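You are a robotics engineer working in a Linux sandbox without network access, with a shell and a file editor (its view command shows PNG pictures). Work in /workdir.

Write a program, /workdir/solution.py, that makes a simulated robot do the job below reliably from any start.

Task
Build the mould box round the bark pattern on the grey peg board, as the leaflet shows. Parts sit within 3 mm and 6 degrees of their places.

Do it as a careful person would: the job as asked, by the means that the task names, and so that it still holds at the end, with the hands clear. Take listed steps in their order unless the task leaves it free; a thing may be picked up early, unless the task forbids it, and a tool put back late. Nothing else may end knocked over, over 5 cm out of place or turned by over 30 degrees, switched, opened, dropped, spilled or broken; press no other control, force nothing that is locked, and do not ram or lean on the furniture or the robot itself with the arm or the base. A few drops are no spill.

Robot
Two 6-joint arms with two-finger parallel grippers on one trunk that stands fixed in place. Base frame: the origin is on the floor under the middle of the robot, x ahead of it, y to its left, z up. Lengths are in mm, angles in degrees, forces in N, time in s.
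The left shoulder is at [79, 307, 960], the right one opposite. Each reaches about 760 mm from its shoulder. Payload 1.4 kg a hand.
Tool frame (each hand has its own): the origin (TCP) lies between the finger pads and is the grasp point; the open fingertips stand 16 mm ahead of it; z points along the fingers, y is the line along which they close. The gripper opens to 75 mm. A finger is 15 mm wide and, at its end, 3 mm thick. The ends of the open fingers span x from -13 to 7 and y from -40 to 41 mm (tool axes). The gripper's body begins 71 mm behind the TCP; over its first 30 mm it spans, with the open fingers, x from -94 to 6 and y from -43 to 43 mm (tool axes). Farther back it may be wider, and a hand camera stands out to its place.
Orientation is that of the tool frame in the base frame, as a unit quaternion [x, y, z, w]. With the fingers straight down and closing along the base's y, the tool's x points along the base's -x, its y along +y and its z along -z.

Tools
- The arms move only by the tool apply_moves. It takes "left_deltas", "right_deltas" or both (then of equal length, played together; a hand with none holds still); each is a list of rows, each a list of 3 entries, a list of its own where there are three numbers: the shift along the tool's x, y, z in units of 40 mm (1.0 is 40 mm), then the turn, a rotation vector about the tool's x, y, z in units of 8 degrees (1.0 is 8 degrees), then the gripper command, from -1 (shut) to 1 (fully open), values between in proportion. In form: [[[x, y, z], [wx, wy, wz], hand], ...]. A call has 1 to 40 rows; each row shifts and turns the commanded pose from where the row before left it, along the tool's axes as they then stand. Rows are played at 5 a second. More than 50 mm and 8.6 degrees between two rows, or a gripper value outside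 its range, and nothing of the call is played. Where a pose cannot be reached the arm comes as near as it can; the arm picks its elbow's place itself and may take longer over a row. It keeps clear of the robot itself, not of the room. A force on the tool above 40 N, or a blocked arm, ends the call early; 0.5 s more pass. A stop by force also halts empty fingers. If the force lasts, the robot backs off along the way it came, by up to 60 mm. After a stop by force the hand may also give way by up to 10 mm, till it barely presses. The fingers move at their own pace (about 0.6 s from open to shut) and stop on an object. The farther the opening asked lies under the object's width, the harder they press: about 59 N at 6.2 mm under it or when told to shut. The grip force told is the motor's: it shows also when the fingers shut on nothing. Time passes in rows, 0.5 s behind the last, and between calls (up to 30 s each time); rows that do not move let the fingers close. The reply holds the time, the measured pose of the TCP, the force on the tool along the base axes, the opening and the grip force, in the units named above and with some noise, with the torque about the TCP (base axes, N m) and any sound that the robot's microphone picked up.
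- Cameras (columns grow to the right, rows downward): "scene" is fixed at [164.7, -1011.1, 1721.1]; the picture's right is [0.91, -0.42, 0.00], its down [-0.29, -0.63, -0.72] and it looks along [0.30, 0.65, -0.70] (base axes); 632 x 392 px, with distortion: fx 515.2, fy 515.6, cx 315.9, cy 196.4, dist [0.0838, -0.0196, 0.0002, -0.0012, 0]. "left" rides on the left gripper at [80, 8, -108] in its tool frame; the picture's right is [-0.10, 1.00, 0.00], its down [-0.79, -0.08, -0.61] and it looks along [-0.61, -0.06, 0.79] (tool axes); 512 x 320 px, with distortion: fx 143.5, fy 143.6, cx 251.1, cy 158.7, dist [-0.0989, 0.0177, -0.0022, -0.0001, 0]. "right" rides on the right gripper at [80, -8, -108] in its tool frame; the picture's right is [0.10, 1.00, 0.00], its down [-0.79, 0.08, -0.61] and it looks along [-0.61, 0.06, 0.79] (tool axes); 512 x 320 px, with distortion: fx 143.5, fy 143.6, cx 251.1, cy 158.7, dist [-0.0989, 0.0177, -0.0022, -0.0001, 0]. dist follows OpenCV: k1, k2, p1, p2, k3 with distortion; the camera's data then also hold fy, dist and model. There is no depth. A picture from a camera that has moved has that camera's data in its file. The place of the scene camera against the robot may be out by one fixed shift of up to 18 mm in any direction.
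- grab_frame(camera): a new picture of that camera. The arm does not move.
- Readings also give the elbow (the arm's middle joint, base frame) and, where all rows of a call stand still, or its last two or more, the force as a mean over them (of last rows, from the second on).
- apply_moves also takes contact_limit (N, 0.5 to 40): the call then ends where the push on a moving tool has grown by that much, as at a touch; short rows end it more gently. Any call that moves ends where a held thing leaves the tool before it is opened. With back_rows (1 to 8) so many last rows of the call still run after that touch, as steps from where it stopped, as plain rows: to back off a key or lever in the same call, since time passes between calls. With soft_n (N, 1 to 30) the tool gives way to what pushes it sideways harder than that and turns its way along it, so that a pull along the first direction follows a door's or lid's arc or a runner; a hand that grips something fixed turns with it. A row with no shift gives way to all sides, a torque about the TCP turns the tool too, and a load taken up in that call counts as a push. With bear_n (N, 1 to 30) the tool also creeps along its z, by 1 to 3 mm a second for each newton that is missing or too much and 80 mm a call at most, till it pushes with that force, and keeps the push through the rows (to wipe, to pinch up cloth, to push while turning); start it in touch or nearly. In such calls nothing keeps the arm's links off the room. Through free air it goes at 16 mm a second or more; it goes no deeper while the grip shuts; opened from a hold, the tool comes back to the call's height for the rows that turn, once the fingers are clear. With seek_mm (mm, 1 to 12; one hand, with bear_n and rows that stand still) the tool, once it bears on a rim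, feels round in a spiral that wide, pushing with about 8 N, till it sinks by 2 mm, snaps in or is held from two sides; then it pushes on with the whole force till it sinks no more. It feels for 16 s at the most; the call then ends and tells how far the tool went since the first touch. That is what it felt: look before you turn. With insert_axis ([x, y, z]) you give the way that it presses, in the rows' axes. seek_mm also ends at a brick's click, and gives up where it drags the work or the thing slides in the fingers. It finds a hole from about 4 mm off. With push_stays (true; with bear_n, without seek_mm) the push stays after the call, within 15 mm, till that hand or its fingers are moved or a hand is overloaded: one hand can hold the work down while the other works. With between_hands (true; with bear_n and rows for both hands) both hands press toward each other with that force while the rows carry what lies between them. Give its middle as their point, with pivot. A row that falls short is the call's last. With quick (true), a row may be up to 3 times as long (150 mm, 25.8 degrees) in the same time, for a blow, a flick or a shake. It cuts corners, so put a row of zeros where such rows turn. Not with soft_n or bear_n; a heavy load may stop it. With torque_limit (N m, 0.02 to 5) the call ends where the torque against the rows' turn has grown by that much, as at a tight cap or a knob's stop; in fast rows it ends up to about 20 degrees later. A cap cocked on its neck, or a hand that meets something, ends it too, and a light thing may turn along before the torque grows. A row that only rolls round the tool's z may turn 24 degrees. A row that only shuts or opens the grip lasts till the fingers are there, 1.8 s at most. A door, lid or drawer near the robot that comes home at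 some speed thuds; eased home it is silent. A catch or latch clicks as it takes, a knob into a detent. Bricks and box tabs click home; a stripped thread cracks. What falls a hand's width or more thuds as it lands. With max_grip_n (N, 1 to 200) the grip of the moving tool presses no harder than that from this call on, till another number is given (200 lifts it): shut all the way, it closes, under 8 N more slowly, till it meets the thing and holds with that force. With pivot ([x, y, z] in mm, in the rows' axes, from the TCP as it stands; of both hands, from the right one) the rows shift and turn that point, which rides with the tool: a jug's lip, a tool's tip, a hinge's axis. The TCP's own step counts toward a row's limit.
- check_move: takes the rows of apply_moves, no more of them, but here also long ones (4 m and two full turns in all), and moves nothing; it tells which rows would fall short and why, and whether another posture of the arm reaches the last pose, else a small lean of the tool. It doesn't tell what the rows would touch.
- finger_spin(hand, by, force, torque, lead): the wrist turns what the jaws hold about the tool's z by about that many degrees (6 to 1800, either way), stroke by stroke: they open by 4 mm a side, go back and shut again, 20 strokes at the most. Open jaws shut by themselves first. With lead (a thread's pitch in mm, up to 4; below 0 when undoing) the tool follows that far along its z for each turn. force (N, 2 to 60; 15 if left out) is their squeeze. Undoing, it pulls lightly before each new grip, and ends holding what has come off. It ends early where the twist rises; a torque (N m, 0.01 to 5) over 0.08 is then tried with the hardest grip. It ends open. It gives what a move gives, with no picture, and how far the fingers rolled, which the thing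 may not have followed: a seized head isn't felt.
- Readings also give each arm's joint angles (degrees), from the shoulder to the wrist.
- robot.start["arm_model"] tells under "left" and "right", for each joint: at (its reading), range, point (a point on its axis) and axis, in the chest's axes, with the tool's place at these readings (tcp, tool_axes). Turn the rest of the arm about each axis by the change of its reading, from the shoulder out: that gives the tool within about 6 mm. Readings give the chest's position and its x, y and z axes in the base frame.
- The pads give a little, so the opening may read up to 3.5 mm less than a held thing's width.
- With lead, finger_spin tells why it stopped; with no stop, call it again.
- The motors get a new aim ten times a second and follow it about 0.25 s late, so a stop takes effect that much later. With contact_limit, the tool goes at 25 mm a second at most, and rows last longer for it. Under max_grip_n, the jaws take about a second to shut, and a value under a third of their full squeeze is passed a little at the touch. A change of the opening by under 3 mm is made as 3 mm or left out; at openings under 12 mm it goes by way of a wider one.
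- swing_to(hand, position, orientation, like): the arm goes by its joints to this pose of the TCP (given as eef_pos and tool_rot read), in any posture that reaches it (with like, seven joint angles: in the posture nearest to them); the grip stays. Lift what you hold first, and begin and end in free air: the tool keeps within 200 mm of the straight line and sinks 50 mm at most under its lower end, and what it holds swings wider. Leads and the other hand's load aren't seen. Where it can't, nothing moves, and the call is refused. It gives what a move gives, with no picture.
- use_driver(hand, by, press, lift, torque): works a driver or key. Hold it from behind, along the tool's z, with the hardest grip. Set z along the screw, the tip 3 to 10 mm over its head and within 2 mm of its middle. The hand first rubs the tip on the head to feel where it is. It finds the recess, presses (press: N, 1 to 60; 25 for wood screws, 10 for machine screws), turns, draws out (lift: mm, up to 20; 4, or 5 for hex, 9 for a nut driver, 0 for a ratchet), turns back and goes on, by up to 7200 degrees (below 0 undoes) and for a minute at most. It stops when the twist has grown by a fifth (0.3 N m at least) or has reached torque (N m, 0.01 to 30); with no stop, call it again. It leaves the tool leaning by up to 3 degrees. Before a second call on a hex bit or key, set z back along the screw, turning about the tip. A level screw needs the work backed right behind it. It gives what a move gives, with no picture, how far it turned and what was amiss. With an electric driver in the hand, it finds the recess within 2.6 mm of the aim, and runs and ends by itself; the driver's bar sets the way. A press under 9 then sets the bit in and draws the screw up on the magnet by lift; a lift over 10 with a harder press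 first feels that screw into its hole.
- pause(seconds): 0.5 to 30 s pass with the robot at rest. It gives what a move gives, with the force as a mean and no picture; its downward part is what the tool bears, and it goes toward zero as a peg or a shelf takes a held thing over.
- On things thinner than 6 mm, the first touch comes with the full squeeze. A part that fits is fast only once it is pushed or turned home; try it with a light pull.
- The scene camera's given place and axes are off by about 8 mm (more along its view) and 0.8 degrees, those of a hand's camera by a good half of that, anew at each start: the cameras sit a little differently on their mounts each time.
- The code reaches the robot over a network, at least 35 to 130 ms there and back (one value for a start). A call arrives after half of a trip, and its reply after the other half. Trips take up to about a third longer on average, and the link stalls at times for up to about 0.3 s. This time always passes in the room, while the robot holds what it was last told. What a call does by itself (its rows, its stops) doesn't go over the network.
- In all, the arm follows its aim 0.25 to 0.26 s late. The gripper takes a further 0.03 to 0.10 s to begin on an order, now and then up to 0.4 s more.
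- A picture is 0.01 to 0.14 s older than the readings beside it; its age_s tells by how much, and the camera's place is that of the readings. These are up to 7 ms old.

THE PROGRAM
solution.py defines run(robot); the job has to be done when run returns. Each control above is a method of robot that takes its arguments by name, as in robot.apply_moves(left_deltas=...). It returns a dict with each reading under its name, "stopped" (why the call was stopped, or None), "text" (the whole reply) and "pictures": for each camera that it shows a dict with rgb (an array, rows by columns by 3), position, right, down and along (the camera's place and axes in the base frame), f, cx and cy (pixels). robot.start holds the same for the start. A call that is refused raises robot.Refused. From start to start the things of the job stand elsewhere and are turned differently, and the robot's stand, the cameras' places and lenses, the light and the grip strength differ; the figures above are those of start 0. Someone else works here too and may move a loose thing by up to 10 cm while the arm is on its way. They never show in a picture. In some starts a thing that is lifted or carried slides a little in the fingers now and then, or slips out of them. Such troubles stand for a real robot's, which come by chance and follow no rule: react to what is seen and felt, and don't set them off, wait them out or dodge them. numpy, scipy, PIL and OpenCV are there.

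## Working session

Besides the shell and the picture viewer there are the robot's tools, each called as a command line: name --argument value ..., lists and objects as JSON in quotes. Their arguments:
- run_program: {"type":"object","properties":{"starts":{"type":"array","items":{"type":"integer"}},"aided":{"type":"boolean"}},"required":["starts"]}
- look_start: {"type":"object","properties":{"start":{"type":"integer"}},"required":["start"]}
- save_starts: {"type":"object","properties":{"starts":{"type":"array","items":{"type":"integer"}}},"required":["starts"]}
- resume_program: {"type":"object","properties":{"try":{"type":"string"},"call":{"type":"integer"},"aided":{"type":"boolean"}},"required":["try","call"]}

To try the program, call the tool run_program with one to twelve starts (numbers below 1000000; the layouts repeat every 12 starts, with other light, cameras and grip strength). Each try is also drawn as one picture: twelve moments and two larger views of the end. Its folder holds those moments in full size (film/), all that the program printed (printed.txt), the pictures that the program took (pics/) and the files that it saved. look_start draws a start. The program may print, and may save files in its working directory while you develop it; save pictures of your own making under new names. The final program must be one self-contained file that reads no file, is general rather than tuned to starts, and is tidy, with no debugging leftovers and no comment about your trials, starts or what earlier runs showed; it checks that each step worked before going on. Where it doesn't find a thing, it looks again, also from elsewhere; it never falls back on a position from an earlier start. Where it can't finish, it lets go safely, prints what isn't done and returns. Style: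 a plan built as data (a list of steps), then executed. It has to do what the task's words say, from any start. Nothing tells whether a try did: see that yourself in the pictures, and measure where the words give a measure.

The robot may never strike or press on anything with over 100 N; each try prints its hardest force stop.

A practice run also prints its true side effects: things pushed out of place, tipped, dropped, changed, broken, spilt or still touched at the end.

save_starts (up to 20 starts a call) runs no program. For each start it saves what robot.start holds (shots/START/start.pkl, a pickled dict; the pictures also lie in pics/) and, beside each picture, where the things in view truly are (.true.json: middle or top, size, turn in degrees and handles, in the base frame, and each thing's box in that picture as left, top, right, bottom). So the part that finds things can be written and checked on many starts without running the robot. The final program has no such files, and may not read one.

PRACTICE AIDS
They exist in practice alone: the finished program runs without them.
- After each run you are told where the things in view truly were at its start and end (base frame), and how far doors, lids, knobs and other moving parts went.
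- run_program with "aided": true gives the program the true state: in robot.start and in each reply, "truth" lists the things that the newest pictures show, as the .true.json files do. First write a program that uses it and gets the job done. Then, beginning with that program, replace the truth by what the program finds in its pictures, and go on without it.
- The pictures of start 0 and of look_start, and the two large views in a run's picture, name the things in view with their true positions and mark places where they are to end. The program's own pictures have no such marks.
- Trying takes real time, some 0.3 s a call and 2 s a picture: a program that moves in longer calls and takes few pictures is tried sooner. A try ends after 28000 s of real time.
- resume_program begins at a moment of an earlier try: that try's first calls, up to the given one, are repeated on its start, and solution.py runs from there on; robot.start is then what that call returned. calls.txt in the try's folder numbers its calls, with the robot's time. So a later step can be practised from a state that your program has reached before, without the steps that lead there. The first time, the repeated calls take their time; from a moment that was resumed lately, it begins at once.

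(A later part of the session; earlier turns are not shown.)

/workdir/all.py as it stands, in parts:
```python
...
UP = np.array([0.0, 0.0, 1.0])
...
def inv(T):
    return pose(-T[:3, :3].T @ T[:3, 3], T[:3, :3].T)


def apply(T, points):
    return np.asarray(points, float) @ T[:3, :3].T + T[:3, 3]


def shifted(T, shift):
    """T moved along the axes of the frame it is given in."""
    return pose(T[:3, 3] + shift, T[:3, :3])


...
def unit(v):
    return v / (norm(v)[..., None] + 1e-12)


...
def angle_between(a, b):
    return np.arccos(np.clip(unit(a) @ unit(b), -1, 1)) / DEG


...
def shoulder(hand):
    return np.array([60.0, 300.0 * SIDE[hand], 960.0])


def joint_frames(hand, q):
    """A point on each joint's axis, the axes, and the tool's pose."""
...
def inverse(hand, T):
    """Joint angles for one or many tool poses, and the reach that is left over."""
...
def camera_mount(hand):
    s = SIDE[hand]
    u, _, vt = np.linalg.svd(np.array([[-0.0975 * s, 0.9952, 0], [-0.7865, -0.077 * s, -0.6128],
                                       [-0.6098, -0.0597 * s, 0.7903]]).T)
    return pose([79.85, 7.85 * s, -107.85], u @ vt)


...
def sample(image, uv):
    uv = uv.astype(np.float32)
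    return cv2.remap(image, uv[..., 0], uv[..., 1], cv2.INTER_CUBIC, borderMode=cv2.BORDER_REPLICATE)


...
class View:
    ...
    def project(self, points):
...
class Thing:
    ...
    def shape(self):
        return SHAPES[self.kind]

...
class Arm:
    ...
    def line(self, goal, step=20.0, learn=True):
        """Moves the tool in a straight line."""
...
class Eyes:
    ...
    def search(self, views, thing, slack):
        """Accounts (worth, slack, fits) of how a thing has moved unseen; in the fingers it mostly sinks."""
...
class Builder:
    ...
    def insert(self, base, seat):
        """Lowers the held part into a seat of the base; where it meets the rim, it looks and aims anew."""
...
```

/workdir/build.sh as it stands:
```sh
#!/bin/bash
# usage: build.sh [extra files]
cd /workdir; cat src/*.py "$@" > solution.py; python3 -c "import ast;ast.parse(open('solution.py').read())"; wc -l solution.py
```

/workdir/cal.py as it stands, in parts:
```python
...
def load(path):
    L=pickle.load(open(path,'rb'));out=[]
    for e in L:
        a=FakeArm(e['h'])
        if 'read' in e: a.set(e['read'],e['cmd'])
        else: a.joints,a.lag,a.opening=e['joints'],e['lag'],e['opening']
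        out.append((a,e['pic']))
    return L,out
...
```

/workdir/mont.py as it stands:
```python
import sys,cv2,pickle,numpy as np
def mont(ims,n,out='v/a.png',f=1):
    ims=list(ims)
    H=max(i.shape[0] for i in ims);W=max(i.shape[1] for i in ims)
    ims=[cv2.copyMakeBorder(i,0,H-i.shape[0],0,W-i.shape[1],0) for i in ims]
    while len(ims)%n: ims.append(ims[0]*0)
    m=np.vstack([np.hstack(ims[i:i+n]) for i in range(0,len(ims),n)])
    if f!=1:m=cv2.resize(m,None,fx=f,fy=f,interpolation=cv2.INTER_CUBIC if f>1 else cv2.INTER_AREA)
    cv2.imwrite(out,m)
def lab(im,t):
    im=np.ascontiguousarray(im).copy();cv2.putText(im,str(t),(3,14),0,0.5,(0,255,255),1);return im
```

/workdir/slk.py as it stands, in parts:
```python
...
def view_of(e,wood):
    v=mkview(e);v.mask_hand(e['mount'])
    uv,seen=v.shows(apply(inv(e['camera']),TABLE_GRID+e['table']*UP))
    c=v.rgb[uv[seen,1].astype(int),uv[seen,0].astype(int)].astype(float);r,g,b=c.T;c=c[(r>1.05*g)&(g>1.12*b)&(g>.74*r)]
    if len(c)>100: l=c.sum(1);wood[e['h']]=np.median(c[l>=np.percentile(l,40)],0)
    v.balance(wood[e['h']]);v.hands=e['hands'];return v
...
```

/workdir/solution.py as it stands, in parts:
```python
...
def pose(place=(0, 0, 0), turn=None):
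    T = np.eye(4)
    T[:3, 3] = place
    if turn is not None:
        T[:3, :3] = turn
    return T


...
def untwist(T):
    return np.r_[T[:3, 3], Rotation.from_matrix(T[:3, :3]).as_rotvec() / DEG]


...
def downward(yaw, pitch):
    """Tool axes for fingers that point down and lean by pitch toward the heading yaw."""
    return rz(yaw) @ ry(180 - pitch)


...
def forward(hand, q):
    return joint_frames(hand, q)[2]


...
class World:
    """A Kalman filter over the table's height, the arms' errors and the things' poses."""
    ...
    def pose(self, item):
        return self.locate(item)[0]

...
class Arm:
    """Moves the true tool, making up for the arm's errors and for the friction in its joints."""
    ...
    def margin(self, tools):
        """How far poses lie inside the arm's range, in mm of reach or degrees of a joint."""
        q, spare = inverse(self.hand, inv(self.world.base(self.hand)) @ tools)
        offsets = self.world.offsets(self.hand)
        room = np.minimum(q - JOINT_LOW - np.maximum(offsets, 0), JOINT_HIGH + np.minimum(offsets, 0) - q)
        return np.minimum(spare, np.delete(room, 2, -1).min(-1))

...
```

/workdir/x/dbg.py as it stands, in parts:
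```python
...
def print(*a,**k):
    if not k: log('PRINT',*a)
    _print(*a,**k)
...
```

```bash
cd /workdir && export OMP_NUM_THREADS=1 OPENBLAS_NUM_THREADS=1 && cat > pinprof.py <<'E'
from slk import *
rows=[]
for kind in ('sprue pin','vent pin'):
    ims=[]
    for run in ['019_start%d'%s for s in (37,39,41,43,44,46,47)]:
        P=load(run);wood={};got=0
        for i,e in enumerate(P):
            if 'world' not in e: continue
            v=view_of(e,wood)
            if i and P[i-1]['load']==kind and e['load'] is None and P[i-1]['h']!=e['h'] and e['call']==P[i-1]['call']+1:
                got+=1
                if got!=2: continue
                T=[T for k,T,l in e['world'] if k==kind][0];eye=inv(T)[:3,3];side=unit(np.cross(UP,eye))
                zz,ss=np.meshgrid(np.arange(72,-6,-.1),np.arange(-12,12,.1),indexing='ij')
                pts=ss[...,None]*side+zz[...,None]*UP
                im=sample(v.rgb,v.project(apply(T,pts)))[...,::-1];im=np.ascontiguousarray(im)
                for z in (0,5,10,15,51,68): cv2.line(im,(0,int((72-z)*10)),(25,int((72-z)*10)),(255,255,0),1)
                for r in ((5.5,3) if kind[0]=='s' else (2.75,1.5)):
                    for s in (-1,1): im[::8,int(120+s*r*10)]=(0,255,0)
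                ims.append(lab(im,'%s el %.0f'%(run[-2:],90-angle_between(eye-[0,0,5],UP))))
    rows.append(np.hstack(ims))
w=max(r.shape[1] for r in rows)
cv2.imwrite('v/a.png',np.vstack([np.pad(r,((0,0),(0,w-r.shape[1]),(0,0))) for r in rows]))
E
python3 pinprof.py
```

```text
(no output)
```

View /workdir/v/a.png

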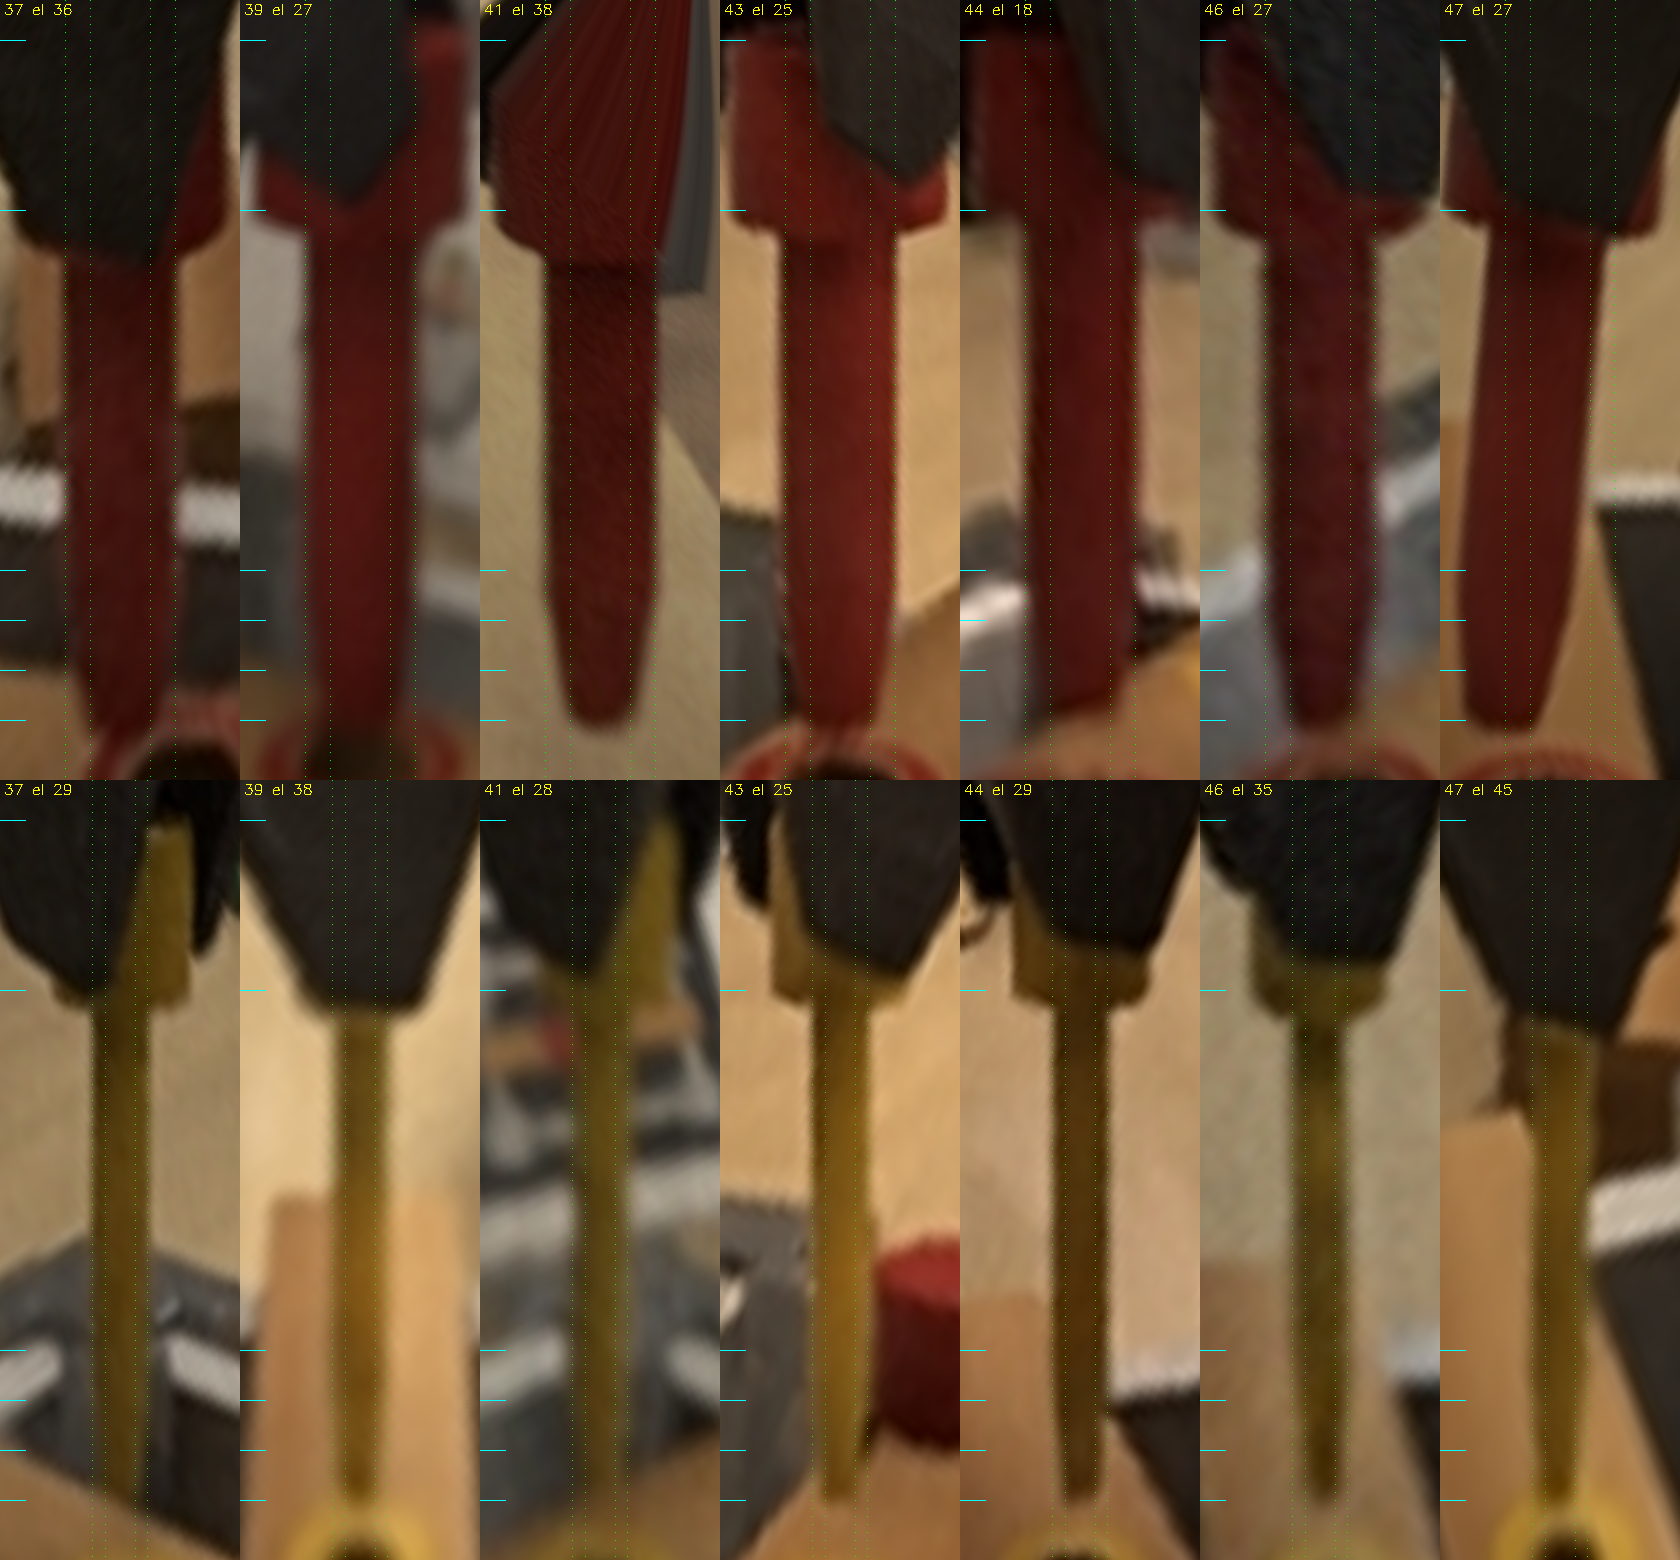

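```bash
cd /workdir && export OMP_NUM_THREADS=1 OPENBLAS_NUM_THREADS=1 && cat > /tmp/el.py <<'E'
import sys;sys.path.insert(0,'/workdir')
from dev import *
for d in sorted(glob.glob('/workdir/runs/01[4-9]*/pics.pkl')):
    P=pickle.load(open(d,'rb'))
    J=np.array([e['joints'] for e in P]);k=J[:,2].argmax()
    e=P[k];pts,ax,T=joint_frames(e['h'],e['joints'])
    print(d.split('/')[-2],e['h'],J[k].round(),'tcp',T[:3,3].round(),'fore',(pts[3]-shoulder(e['h'])).round(),'wrist',(pts[4]-shoulder(e['h'])).round(),'maxj1',J[:,1].max().round(),'n>138',(J[:,2]>138).sum())
E
python3 /tmp/el.py; grep -n -B6 -A3 "!!" runs/019_start37/debug.txt | head -40 | cut -c1-200
```

```text
014_start13 right [ 26.   0. 150. -13.  32.  26.] tcp [ 377. -225.  847.] fore [174.  85.  80.] wrist [219. 107.  26.] maxj1 70.0 n>138 6
014_start15 left [-12.  17. 138.  -9.  -5.  -9.] tcp [406. 230. 791.] fore [249. -55.  55.] wrist [289. -64.  -6.] maxj1 70.0 n>138 1
014_start17 left [ -8.  12. 142.  -4.  -3.  -2.] tcp [375. 262. 794.] fore [234. -34.  64.] wrist [270. -40.  -0.] maxj1 77.0 n>138 3
015_start24 left [-12.  14.  94.  73.  -0.  18.] tcp [345. 251. 957.] fore [329. -73. 236.] wrist [327. -72. 163.] maxj1 43.0 n>138 0
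015_start25 left [-12.  15.  93.  74.  -0.  17.] tcp [346. 251. 960.] fore [331. -73. 239.] wrist [329. -72. 165.] maxj1 43.0 n>138 0
015_start26 left [-13.  15.  93.  74.  -0.  17.] tcp [349. 250. 961.] fore [330. -73. 240.] wrist [330. -73. 166.] maxj1 42.0 n>138 0
015_start27 left [-12.  15.  93.  74.  -0.  18.] tcp [347. 252. 959.] fore [331. -72. 238.] wrist [329. -72. 164.] maxj1 43.0 n>138 0
015_start28 left [-12.  14.  93.  73.  -0.  18.] tcp [347. 251. 959.] fore [328. -72. 239.] wrist [327. -72. 165.] maxj1 42.0 n>138 0
015_start29 left [-13.  14.  93.  73.  -0.  17.] tcp [347. 250. 960.] fore [328. -73. 240.] wrist [327. -73. 166.] maxj1 42.0 n>138 0
015_start30 left [-13.  15.  93.  74.  -0.  18.] tcp [347. 251. 959.] fore [330. -74. 238.] wrist [328. -73. 164.] maxj1 42.0 n>138 0
015_start31 left [-12.  14.  93.  73.  -0.  18.] tcp [347. 251. 959.] fore [329. -72. 239.] wrist [328. -72. 165.] maxj1 43.0 n>138 0
015_start32 left [-12.  15.  93.  73.  -0.  17.] tcp [348. 250. 959.] fore [331. -73. 238.] wrist [330. -73. 164.] maxj1 42.0 n>138 0
015_start33 left [-13.  14.  93.  73.  -0.  17.] tcp [347. 249. 960.] fore [329. -74. 240.] wrist [328. -74. 166.] maxj1 43.0 n>138 0
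015_start34 left [-12.  15.  93.  73.  -0.  18.] tcp [350. 251. 958.] fore [331. -72. 238.] wrist [330. -72. 164.] maxj1 42.0 n>138 0
015_start35 left [-12.  15.  93.  74.  -0.  18.] tcp [346. 251. 959.] fore [331. -73. 238.] wrist [328. -73. 164.] maxj1 43.0 n>138 0
016_start10 right [ 27.   1. 147.  17.  -7. -20.] tcp [ 264. -191.  807.] fore [184.  94.  90.] wrist [202. 103.  19.] maxj1 63.0 n>138 3
017_start0 right [ 10.  15. 138. -17.   1.   2.] tcp [ 439. -238.  817.] fore [248.  42.  62.] wrist [298.  50.   8.] maxj1 75.0 n>138 1
017_start13 right [ 26.   1. 150. -15.  33.  26.] tcp [ 381. -223.  847.] fore [175.  87.  76.] wrist [220. 110.  23.] maxj1 69.0 n>138 26
017_start15 left [-13.  19. 138. -11.  -3.  -7.] tcp [408. 226. 786.] fore [251. -57.  49.] wrist [291. -66. -12.] maxj1 71.0 n>138 0
017_start17 left [ -8.  15. 141.  -6.  -1.   1.] tcp [380. 257. 786.] fore [238. -35.  56.] wrist [275. -40.  -8.] maxj1 74.0 n>138 2
017_start2 right [ -2.  20. 131.  23. -29. -66.] tcp [ 350. -265.  784.] fore [281. -10.  64.] wrist [288. -11. -10.] maxj1 80.0 n>138 0
017_start6 right [ 13.  16. 133.   2.  -7. -15.] tcp [ 403. -209.  807.] fore [264.  63.  76.] wrist [300.  71.  12.] maxj1 68.0 n>138 0
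017_start7 left [-25.  19. 126.  22. -21. -51.] tcp [362. 186. 803.] fore [ 266. -126.   85.] wrist [ 281. -133.   12.] maxj1 70.0 n>138 0
017_start9 right [-11.   7. 144.  25.  15.  75.] tcp [ 284. -346.  791.] fore [220. -44.  76.] wrist [225. -45.   3.] maxj1 62.0 n>138 4
019_start37 right [ 26.  -0. 150. -14.  32.  26.] tcp [ 380. -223.  852.] fore [174.  85.  82.] wrist [220. 107.  29.] maxj1 73.0 n>138 25
019_start39 left [-13.  18. 138. -11.  -3.  -7.] tcp [408. 226. 788.] fore [248. -56.  50.] wrist [289. -65. -11.] maxj1 70.0 n>138 1
019_start41 left [ -8.  15. 141.  -5.  -1.   1.] tcp [379. 259. 784.] fore [240. -35.  56.] wrist [276. -40.  -9.] maxj1 74.0 n>138 2
019_start43 right [  5.   2. 130.  49.   2.  55.] tcp [ 280. -250.  865.] fore [251.  21. 146.] wrist [250.  21.  72.] maxj1 72.0 n>138 0
019_start44 right [ 13.  -1. 146.  10.   2.   2.] tcp [ 320. -245.  821.] fore [200.  45.  98.] wrist [230.  52.  31.] maxj1 68.0 n>138 4
019_start46 right [ 27.   1. 146.  18.  -6. -20.] tcp [ 262. -194.  806.] fore [185.  95.  90.] wrist [201. 103.  18.] maxj1 64.0 n>138 3
019_start47 left [-21.  13. 142.  -5.  -4. -12.] tcp [358. 186. 789.] fore [222. -87.  60.] wrist [ 256. -100.   -5.] maxj1 78.0 n>138 2
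76-[203 319s]   pic 43 r post10:0.52  inhand [-0.1  0.  -2.1 -0.3  0.3  0.1] err [ 2.5 -0.6  2.1] tilt 1/2
77-[208 330s]   watch (array([419.3, -42.1, 866.5]), '245')
78-[211 331s]   pic 44 r board0:0.83,0.76 post10:0.50,0.80  inhand [-0.  -0.  -2.1 -0.3  0.7 -0. ] err [-0.1 -1.2  1.4] tilt 1/1
79-[215 336s]   pic 46 r board0:0.82,0.73 post10:0.52,0.78  inhand [ 0.  -0.1 -2.1 -0.3  0.7 -0. ] err [ 0.4 -0.7  1.3] tilt 1/1
80-[226 349s]   settled [-0.5 -0.3 -1.7] rot [ 0.3 -0.2 -0.2] 
81-[227 351s]   pressed [-0.3 -0.2 -0.2] lag [-0.2  0.2  0.1 -0.7 -0.3 -0.3] F [-0.6, 1.1, 2.9] open 29.7
82:[228 352s]    !! None ["right hand out of reach, approached as far as the arm can: row 2 (row 2: the arm would meet the robot's body; short by 4.0 mm and 0.0 degrees)"]
83-[228 352s]   pressed [-0.4 -0.1 18.7] lag [-0.3  4.3  1.7 -6.3 -0.4  0.2] F [0.2, -0.6, 0.8] open 29.7
84-[231 353s]   pic 48 r board0:0.82,0.77 post10:0.54,0.68  inhand [ 0.1  0.  -2.2 -0.3  1.  -0.1] err [ 0.1 -1.8  0.8] tilt 0/0
85-[236 357s]   pic 50 r board0:0.81,0.76 post10:0.49,0.82  inhand [ 0.  -0.  -2.1 -0.2  1.  -0.1] err [-0.2 -1.7  0.9] tilt 0/1
86-[237 360s]   settled [2.2 1.7 8.6] rot [-0.5 -0.5  0.2] STRAINED
87-[238 362s]   pressed [-0.6 -0.5  3.4] lag [ 0.   4.8  1.8 -6.6  0.3  0.6] F [0.9, 0.8, 1.1] open 29.7
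88:[239 362s]    !! None ["right hand out of reach, approached as far as the arm can: row 1 (row 1: the arm would meet the robot's body; short by 4.0 mm and 0.0 degrees)"]
89-[239 362s]   pressed [-0.2 -0.3 23.9] lag [  0.   10.7   3.  -13.    0.3   0.8] F [0.1, -0.3, 0.9] open 29.7
90-[242 364s]   pic 52 r board0:0.83,0.77 post10:0.56,0.72  inhand [ 0.1 -0.  -2.1 -0.3  1.1  0. ] err [ 0.4 -0.9  1. ] tilt 1/1
91-[247 368s]   pic 54 r board0:0.81,0.76 post10:0.52,0.85  inhand [ 0.1 -0.1 -2.1 -0.3  1.1  0. ] err [ 0.2 -0.8  1.3] tilt 0/1
92-[248 371s]   settled [-1.1 -0.8  0.4] rot [-0.2 -0.  -0.1] STRAINED
93-[249 372s]   pressed [-1.5 -0.1  3.4] lag [  0.1  11.2   3.5 -14.1   0.5   0.9] F [0.8, -1.0, 1.5] open 29.7
94:[250 373s]    !! None ["right hand out of reach, approached as far as the arm can: row 1 (row 1: the arm would meet the robot's body; short by 4.0 mm and 0.0 degrees)"]
95-[250 373s]   pressed [-1.8  1.  23.4] lag [ -0.3  17.    4.9 -21.    0.5  -0.4] F [1.5, -0.6, 1.2] open 29.7
96-[253 374s]   pic 56 r board0:0.81,0.79 post10:0.56,0.68  inhand [ 0.  -0.  -2.1 -0.4  1.2  0.1] err [ 0.4 -1.1  0.5] tilt 0/1
97-[258 380s]    votes post11 [ 0.  -4.  -4.   0.8 -4.  -4.  -4.  -4. ]
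```

```bash
cd /workdir && cp solution.py /tmp/solution_keep.py && cat > x/probe_body.py <<'E'


import pickle,re
def run(robot):
    world=World();out=[]
    hand='right';arm=Arm(robot,world,hand)
    T0=forward(hand,arm.joints)
    def rows_to(A,B):
        step=untwist(inv(A)@B);return [list(step[:3]/40),list(step[3:]/8),1.0]
    for y,yaw,pitch,z in product(range(-450,1,75),(-90,-45,0,45,90),(0,20,40),(780,830)):
        xs=np.arange(440,120,-10.)
        Ts=[pose([440,y,900],downward(yaw,pitch))]+[pose([x,y,z],downward(yaw,pitch)) for x in xs]
        Ts=[T for T in Ts if arm.margin(T)>2]
        if len(Ts)<3: continue
        rows=[rows_to(A,B) for A,B in zip([T0]+Ts,Ts)]
        try: r=robot.check_move(right_deltas=rows)
        except robot.Refused as e: print('refused',e);continue
        out.append((y,yaw,pitch,z,Ts,r['text']))
        if len(out)%40==1: print(y,yaw,pitch,z,len(Ts),r['text'][:500])
    pickle.dump(out,open('probe.pkl','wb'))
E
./build.sh x/probe_body.py
```

```text
2143 solution.py
```

run_program --starts '[1]'

```text
start 1: the program ran to its end; ended at 11 s after 186 calls; force stops 0; side effects: none; picture: runs/020_start1/film.png
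truly, at the start (base frame, mm): peg board middle [389.0, -177.0, 762.0], turned -16.0 degrees; corner post middle [487.0, -411.0, 773.0], turned 166.0 degrees; corner post middle [584.0, -526.0, 773.0], turned -52.0 degrees; corner post middle [626.0, -71.0, 773.0], turned 148.0 degrees; corner post middle [628.0, -299.0, 773.0], turned -12.0 degrees; long mould wall middle [545.0, 205.0, 777.0], turned 5.0 degrees; notched mould wall middle [550.0, 155.0, 777.0], turned 5.0 degrees; long mould wall middle [554.0, 105.0, 777.0], turned 5.0 degrees; notched mould wall middle [559.0, 55.0, 777.0], turned 5.0 degrees; bark pattern middle [362.0, 95.0, 749.0], turned 1.0 degrees; wooden bridge middle [308.0, -470.0, 750.0], turned -100.0 degrees; sprue pin middle [384.0, -519.0, 774.0], turned 142.0 degrees; vent pin middle [381.0, -416.0, 779.0], turned -85.0 degrees; silicone beaker middle [365.0, 440.0, 918.0], turned -90.0 degrees; air filter middle [365.0, 365.0, 896.0], turned -90.0 degrees; blue pump valve middle [455.0, 380.0, 905.0], turned -90.0 degrees
truly, at the end (base frame, mm): peg board middle [389.0, -177.0, 762.0], turned -16.0 degrees; corner post middle [487.0, -411.0, 773.0], turned 166.0 degrees; corner post middle [584.0, -526.0, 773.0], turned -52.0 degrees; corner post middle [626.0, -71.0, 773.0], turned 148.0 degrees; corner post middle [628.0, -299.0, 773.0], turned -12.0 degrees; long mould wall middle [545.0, 205.0, 777.0], turned 5.0 degrees; notched mould wall middle [550.0, 155.0, 777.0], turned 5.0 degrees; long mould wall middle [554.0, 105.0, 777.0], turned 5.0 degrees; notched mould wall middle [559.0, 55.0, 777.0], turned 5.0 degrees; bark pattern middle [362.0, 95.0, 749.0], turned 1.0 degrees; wooden bridge middle [308.0, -470.0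, 750.0], turned -100.0 degrees; sprue pin middle [384.0, -519.0, 774.0], turned 142.0 degrees; vent pin middle [381.0, -416.0, 779.0], turned -85.0 degrees; silicone beaker middle [365.0, 440.0, 918.0], turned -90.0 degrees; air filter middle [365.0, 365.0, 896.0], turned -90.0 degrees; blue pump valve middle [455.0, 380.0, 905.0], turned -90.0 degrees
-450 -90 0 780 33 every row is in reach
-375 0 20 780 33 right hand would fall short: row 17, 18, 19, 20, 21, 22, 23, 24, 25, 26, 27, 28, 29, 30, 31, 32, 33 (row 17: the arm would meet the robot's body; short by 8.0 mm and 0.0 degrees; no clear posture reaches the last pose from here)
-300 90 20 780 33 right hand would fall short: row 24, 25, 26, 27, 28, 29, 30, 31, 32, 33 (row 24: the arm would meet the robot's body; short by 7.0 mm and 0.0 degrees; no clear posture reaches the last pose from here)
-150 0 0 780 33 right hand would fall short: row 30, 31, 32, 33 (row 30: the arm would meet the robot's body; short by 10.0 mm and 0.0 degrees; no clear posture reaches the last pose from here)
-75 90 40 780 33 right hand would fall short: row 24, 25, 26, 27, 28, 29, 30, 31, 32, 33 (row 24: the arm would meet the robot's body; short by 6.0 mm and 0.0 degrees; no clear posture reaches the last pose from here)
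```

```bash
cd /workdir && export OMP_NUM_THREADS=1 OPENBLAS_NUM_THREADS=1 && cat > /tmp/pb.py <<'E'
import sys;sys.path.insert(0,'/workdir')
from dev import *
import re
O=pickle.load(open('/workdir/runs/020_start1/probe.pkl','rb'));B=[]
for y,yaw,pitch,z,Ts,text in O:
    m=re.search(r'\(row (\d+): ([^;]*); short by ([\d.]+)',text)
    if not m: B.append((Ts[-1],False));continue
    k=int(m[1])-1
    if 'body' not in m[2] or k<2: print('other',y,yaw,pitch,z,text[:150]);continue
    T=shifted(Ts[k],[float(m[3]),0,0]);q=inverse('right',T)[0];pts=joint_frames('right',q)[0]
    B.append((T,True))
    if z==780 and yaw in(-90,0,45,90):print(y,yaw,pitch,z,'x',T[0,3],'cam',apply(T@camera_mount('right'),[0,0,0]).round(),'wrist',pts[4].round(),'q',q.round())
pickle.dump(B,open('/tmp/body.pkl','wb'))
E
python3 /tmp/pb.py
```

```text
-450 -90 20 780 x 226.0 cam [ 218. -338.  854.] wrist [ 226. -434.  951.] q [-39.   5. 151.  11.  15.  49.]
-450 -90 40 780 x 226.0 cam [ 218. -320.  811.] wrist [ 226. -377.  936.] q [-25.   3. 161.  -3.  36.  59.]
-450 0 0 780 x 171.0 cam [  91. -458.  888.] wrist [ 215. -450.  946.] q [-44.   9. 147.  24.  -0. -44.]
-450 0 20 780 x 198.0 cam [  86. -458.  854.] wrist [ 182. -450.  951.] q [-51.   1. 156.  11. -15. -49.]
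-450 0 40 780 x 220.0 cam [  90. -458.  811.] wrist [ 147. -450.  936.] q [-60.   0. 164.  -7. -34. -53.]
-450 45 0 780 x 214.0 cam [ 163. -512.  888.] wrist [ 245. -419.  946.] q [-33.  10. 146.  24.  -0. -78.]
-450 45 20 780 x 227.0 cam [ 153. -535.  854.] wrist [ 216. -461.  951.] q [-46.  10. 145.  26. -20. -91.]
-450 45 40 780 x 235.0 cam [ 148. -548.  811.] wrist [ 183. -502.  936.] q [ -59.   18.  139.   34.  -39. -108.]
-375 -90 0 780 x 226.0 cam [ 218. -295.  888.] wrist [ 226. -419.  946.] q [-36.   7. 150.  23.   0.  54.]
-375 -90 20 780 x 226.0 cam [ 218. -263.  854.] wrist [ 226. -359.  951.] q [-20.  -2. 158.  17.  19.  69.]
-375 -90 40 780 x 226.0 cam [ 218. -245.  811.] wrist [ 226. -302.  936.] q [ -1.   3. 159.  18.  40.  89.]
-375 0 0 780 x 176.0 cam [  96. -383.  888.] wrist [ 220. -375.  946.] q [-25.   2. 156.  22.  -0. -25.]
-375 0 20 780 x 298.0 cam [ 186. -383.  854.] wrist [ 282. -375.  951.] q [-19.   8. 148.   5.  -6. -18.]
-375 0 40 780 x 321.0 cam [ 191. -383.  811.] wrist [ 248. -375.  936.] q [-22.   6. 162. -27. -14. -17.]
-375 45 0 780 x 214.0 cam [ 163. -437.  888.] wrist [ 245. -344.  946.] q [-13.   4. 153.  23.  -0. -58.]
-375 45 20 780 x 227.0 cam [ 153. -460.  854.] wrist [ 216. -386.  951.] q [-29.  -1. 157.  18. -19. -73.]
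-375 45 40 780 x 240.0 cam [ 153. -473.  811.] wrist [ 188. -427.  936.] q [-45.   5. 156.  18. -40. -90.]
-375 90 0 780 x 227.0 cam [ 235. -455.  888.] wrist [ 227. -331.  946.] q [ -11.    0.  157.   22.   -0. -101.]
-300 -90 0 780 x 226.0 cam [ 218. -220.  888.] wrist [ 226. -344.  946.] q [-15.   1. 157.  22.   0.  75.]
-300 -90 20 780 x 226.0 cam [ 218. -188.  854.] wrist [ 226. -284.  951.] q [  5.  -1. 157.  26.  20.  96.]
-300 0 0 780 x 203.0 cam [ 123. -308.  888.] wrist [ 247. -300.  946.] q [  0.   4. 154.  23.  -0.   0.]
-300 0 20 780 x 299.0 cam [ 187. -308.  854.] wrist [ 283. -300.  951.] q [  0.   6. 151.   3.  -0.   0.]
-300 0 40 780 x 321.0 cam [ 191. -308.  811.] wrist [ 248. -300.  936.] q [  0.   4. 166. -30.  -0.   0.]
-300 45 0 780 x 214.0 cam [ 163. -362.  888.] wrist [ 245. -269.  946.] q [ 10.   4. 153.  23.  -0. -35.]
-300 45 20 780 x 257.0 cam [ 183. -385.  854.] wrist [ 246. -311.  951.] q [ -3.  -1. 157.  10. -15. -47.]
-300 45 40 780 x 275.0 cam [ 188. -398.  811.] wrist [ 223. -352.  936.] q [-18.  -0. 164.  -5. -35. -56.]
-300 90 0 780 x 227.0 cam [ 235. -380.  888.] wrist [ 227. -256.  946.] q [ 15.   1. 157.  22.  -0. -75.]
-300 90 20 780 x 227.0 cam [ 235. -412.  854.] wrist [ 227. -316.  951.] q [ -5.  -1. 157.  26. -20. -96.]
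-225 -90 0 780 x 226.0 cam [ 218. -145.  888.] wrist [ 226. -269.  946.] q [ 11.   0. 158.  22.   0. 101.]
-225 0 0 780 x 184.0 cam [ 104. -233.  888.] wrist [ 228. -225.  946.] q [ 24.   3. 154.  23.   0.  24.]
-225 0 20 780 x 299.0 cam [ 187. -233.  854.] wrist [ 283. -225.  951.] q [ 19.   8. 148.   5.   6.  18.]
-225 0 40 780 x 321.0 cam [ 191. -233.  811.] wrist [ 248. -225.  936.] q [ 22.   6. 162. -27.  14.  17.]
-225 45 0 780 x 214.0 cam [ 163. -287.  888.] wrist [ 245. -194.  946.] q [ 30.   9. 148.  24.  -0. -15.]
-225 45 20 780 x 257.0 cam [ 183. -310.  854.] wrist [ 246. -236.  951.] q [ 19.   1. 156.   5.  -9. -25.]
-225 45 40 780 x 275.0 cam [ 188. -323.  811.] wrist [ 223. -277.  936.] q [  8.  -1. 169. -22. -23. -30.]
-225 90 0 780 x 227.0 cam [ 235. -305.  888.] wrist [ 227. -181.  946.] q [ 35.   7. 150.  23.  -0. -55.]
-225 90 20 780 x 227.0 cam [ 235. -337.  854.] wrist [ 227. -241.  951.] q [ 20.  -1. 157.  17. -19. -69.]
-225 90 40 780 x 226.0 cam [ 234. -355.  811.] wrist [ 226. -298.  936.] q [  1.   3. 159.  18. -40. -89.]
-150 0 0 780 x 170.0 cam [  90. -158.  888.] wrist [ 214. -150.  946.] q [ 44.   9. 147.  24.   0.  44.]
-150 0 20 780 x 299.0 cam [ 187. -158.  854.] wrist [ 283. -150.  951.] q [ 34.  14. 139.   9.  11.  32.]
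-150 0 40 780 x 321.0 cam [ 191. -158.  811.] wrist [ 248. -150.  936.] q [ 39.  12. 152. -18.  24.  31.]
-150 45 0 780 x 214.0 cam [ 163. -212.  888.] wrist [ 245. -119.  946.] q [ 44.  17. 137.  26.  -0.  -1.]
-150 45 20 780 x 257.0 cam [ 183. -235.  854.] wrist [ 246. -161.  951.] q [ 37.   8. 149.   4.  -3.  -8.]
-150 45 40 780 x 275.0 cam [ 188. -248.  811.] wrist [ 223. -202.  936.] q [ 31.   4. 165. -29.  -9. -11.]
-150 90 0 780 x 227.0 cam [ 235. -230.  888.] wrist [ 227. -106.  946.] q [ 49.  16. 138.  26.  -0. -41.]
-150 90 20 780 x 227.0 cam [ 235. -262.  854.] wrist [ 227. -166.  951.] q [ 39.   5. 151.  11. -15. -49.]
-150 90 40 780 x 226.0 cam [ 234. -280.  811.] wrist [ 226. -223.  936.] q [ 25.   3. 161.  -3. -36. -59.]
-75 0 0 780 x 171.0 cam [ 91. -83. 888.] wrist [215. -75. 946.] q [ 55.  19. 133.  28.   0.  55.]
-75 0 20 780 x 299.0 cam [187. -83. 854.] wrist [283. -75. 951.] q [ 45.  23. 127.  16.  14.  43.]
-75 0 40 780 x 321.0 cam [191. -83. 811.] wrist [248. -75. 936.] q [ 50.  21. 138.  -7.  30.  43.]
-75 45 0 780 x 214.0 cam [ 163. -137.  888.] wrist [245. -44. 946.] q [ 54.  26. 122.  32.   0.   9.]
-75 45 20 780 x 257.0 cam [ 183. -160.  854.] wrist [246. -86. 951.] q [ 49.  17. 137.   7.   1.   4.]
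-75 45 40 780 x 275.0 cam [ 188. -173.  811.] wrist [ 223. -127.  936.] q [ 47.  13. 155. -27.   1.   1.]
-75 90 0 780 x 227.0 cam [ 235. -155.  888.] wrist [227. -31. 946.] q [ 58.  26. 122.  32.  -0. -32.]
-75 90 20 780 x 227.0 cam [ 235. -187.  854.] wrist [227. -91. 951.] q [ 51.  14. 139.  10. -12. -37.]
-75 90 40 780 x 226.0 cam [ 234. -205.  811.] wrist [ 226. -148.  936.] q [ 42.  10. 155. -14. -28. -40.]
0 0 0 780 x 171.0 cam [ 91.  -8. 888.] wrist [215.   0. 946.] q [ 63.  30. 116.  34.   0.  63.]
0 0 20 780 x 298.0 cam [186.  -8. 854.] wrist [282.  -0. 951.] q [ 53.  33. 110.  25.  16.  52.]
0 0 40 780 x 321.0 cam [191.  -8. 811.] wrist [248.  -0. 936.] q [ 58.  30. 121.   5.  33.  51.]
0 45 0 780 x 214.0 cam [163. -62. 888.] wrist [245.  31. 946.] q [ 61.  37. 104.  39.   0.  16.]
0 45 20 780 x 257.0 cam [183. -85. 854.] wrist [246. -11. 951.] q [ 57.  26. 121.  13.   4.  12.]
0 45 40 780 x 275.0 cam [188. -98. 811.] wrist [223. -52. 936.] q [ 57.  21. 140. -21.   7.   9.]
0 90 0 780 x 228.0 cam [236. -80. 888.] wrist [228.  44. 946.] q [ 64.  37. 103.  40.  -0. -26.]
0 90 20 780 x 227.0 cam [ 235. -112.  854.] wrist [227. -16. 951.] q [ 60.  24. 124.  14. -10. -29.]
0 90 40 780 x 226.0 cam [ 234. -130.  811.] wrist [226. -73. 936.] q [ 54.  19. 143. -16. -22. -29.]
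```

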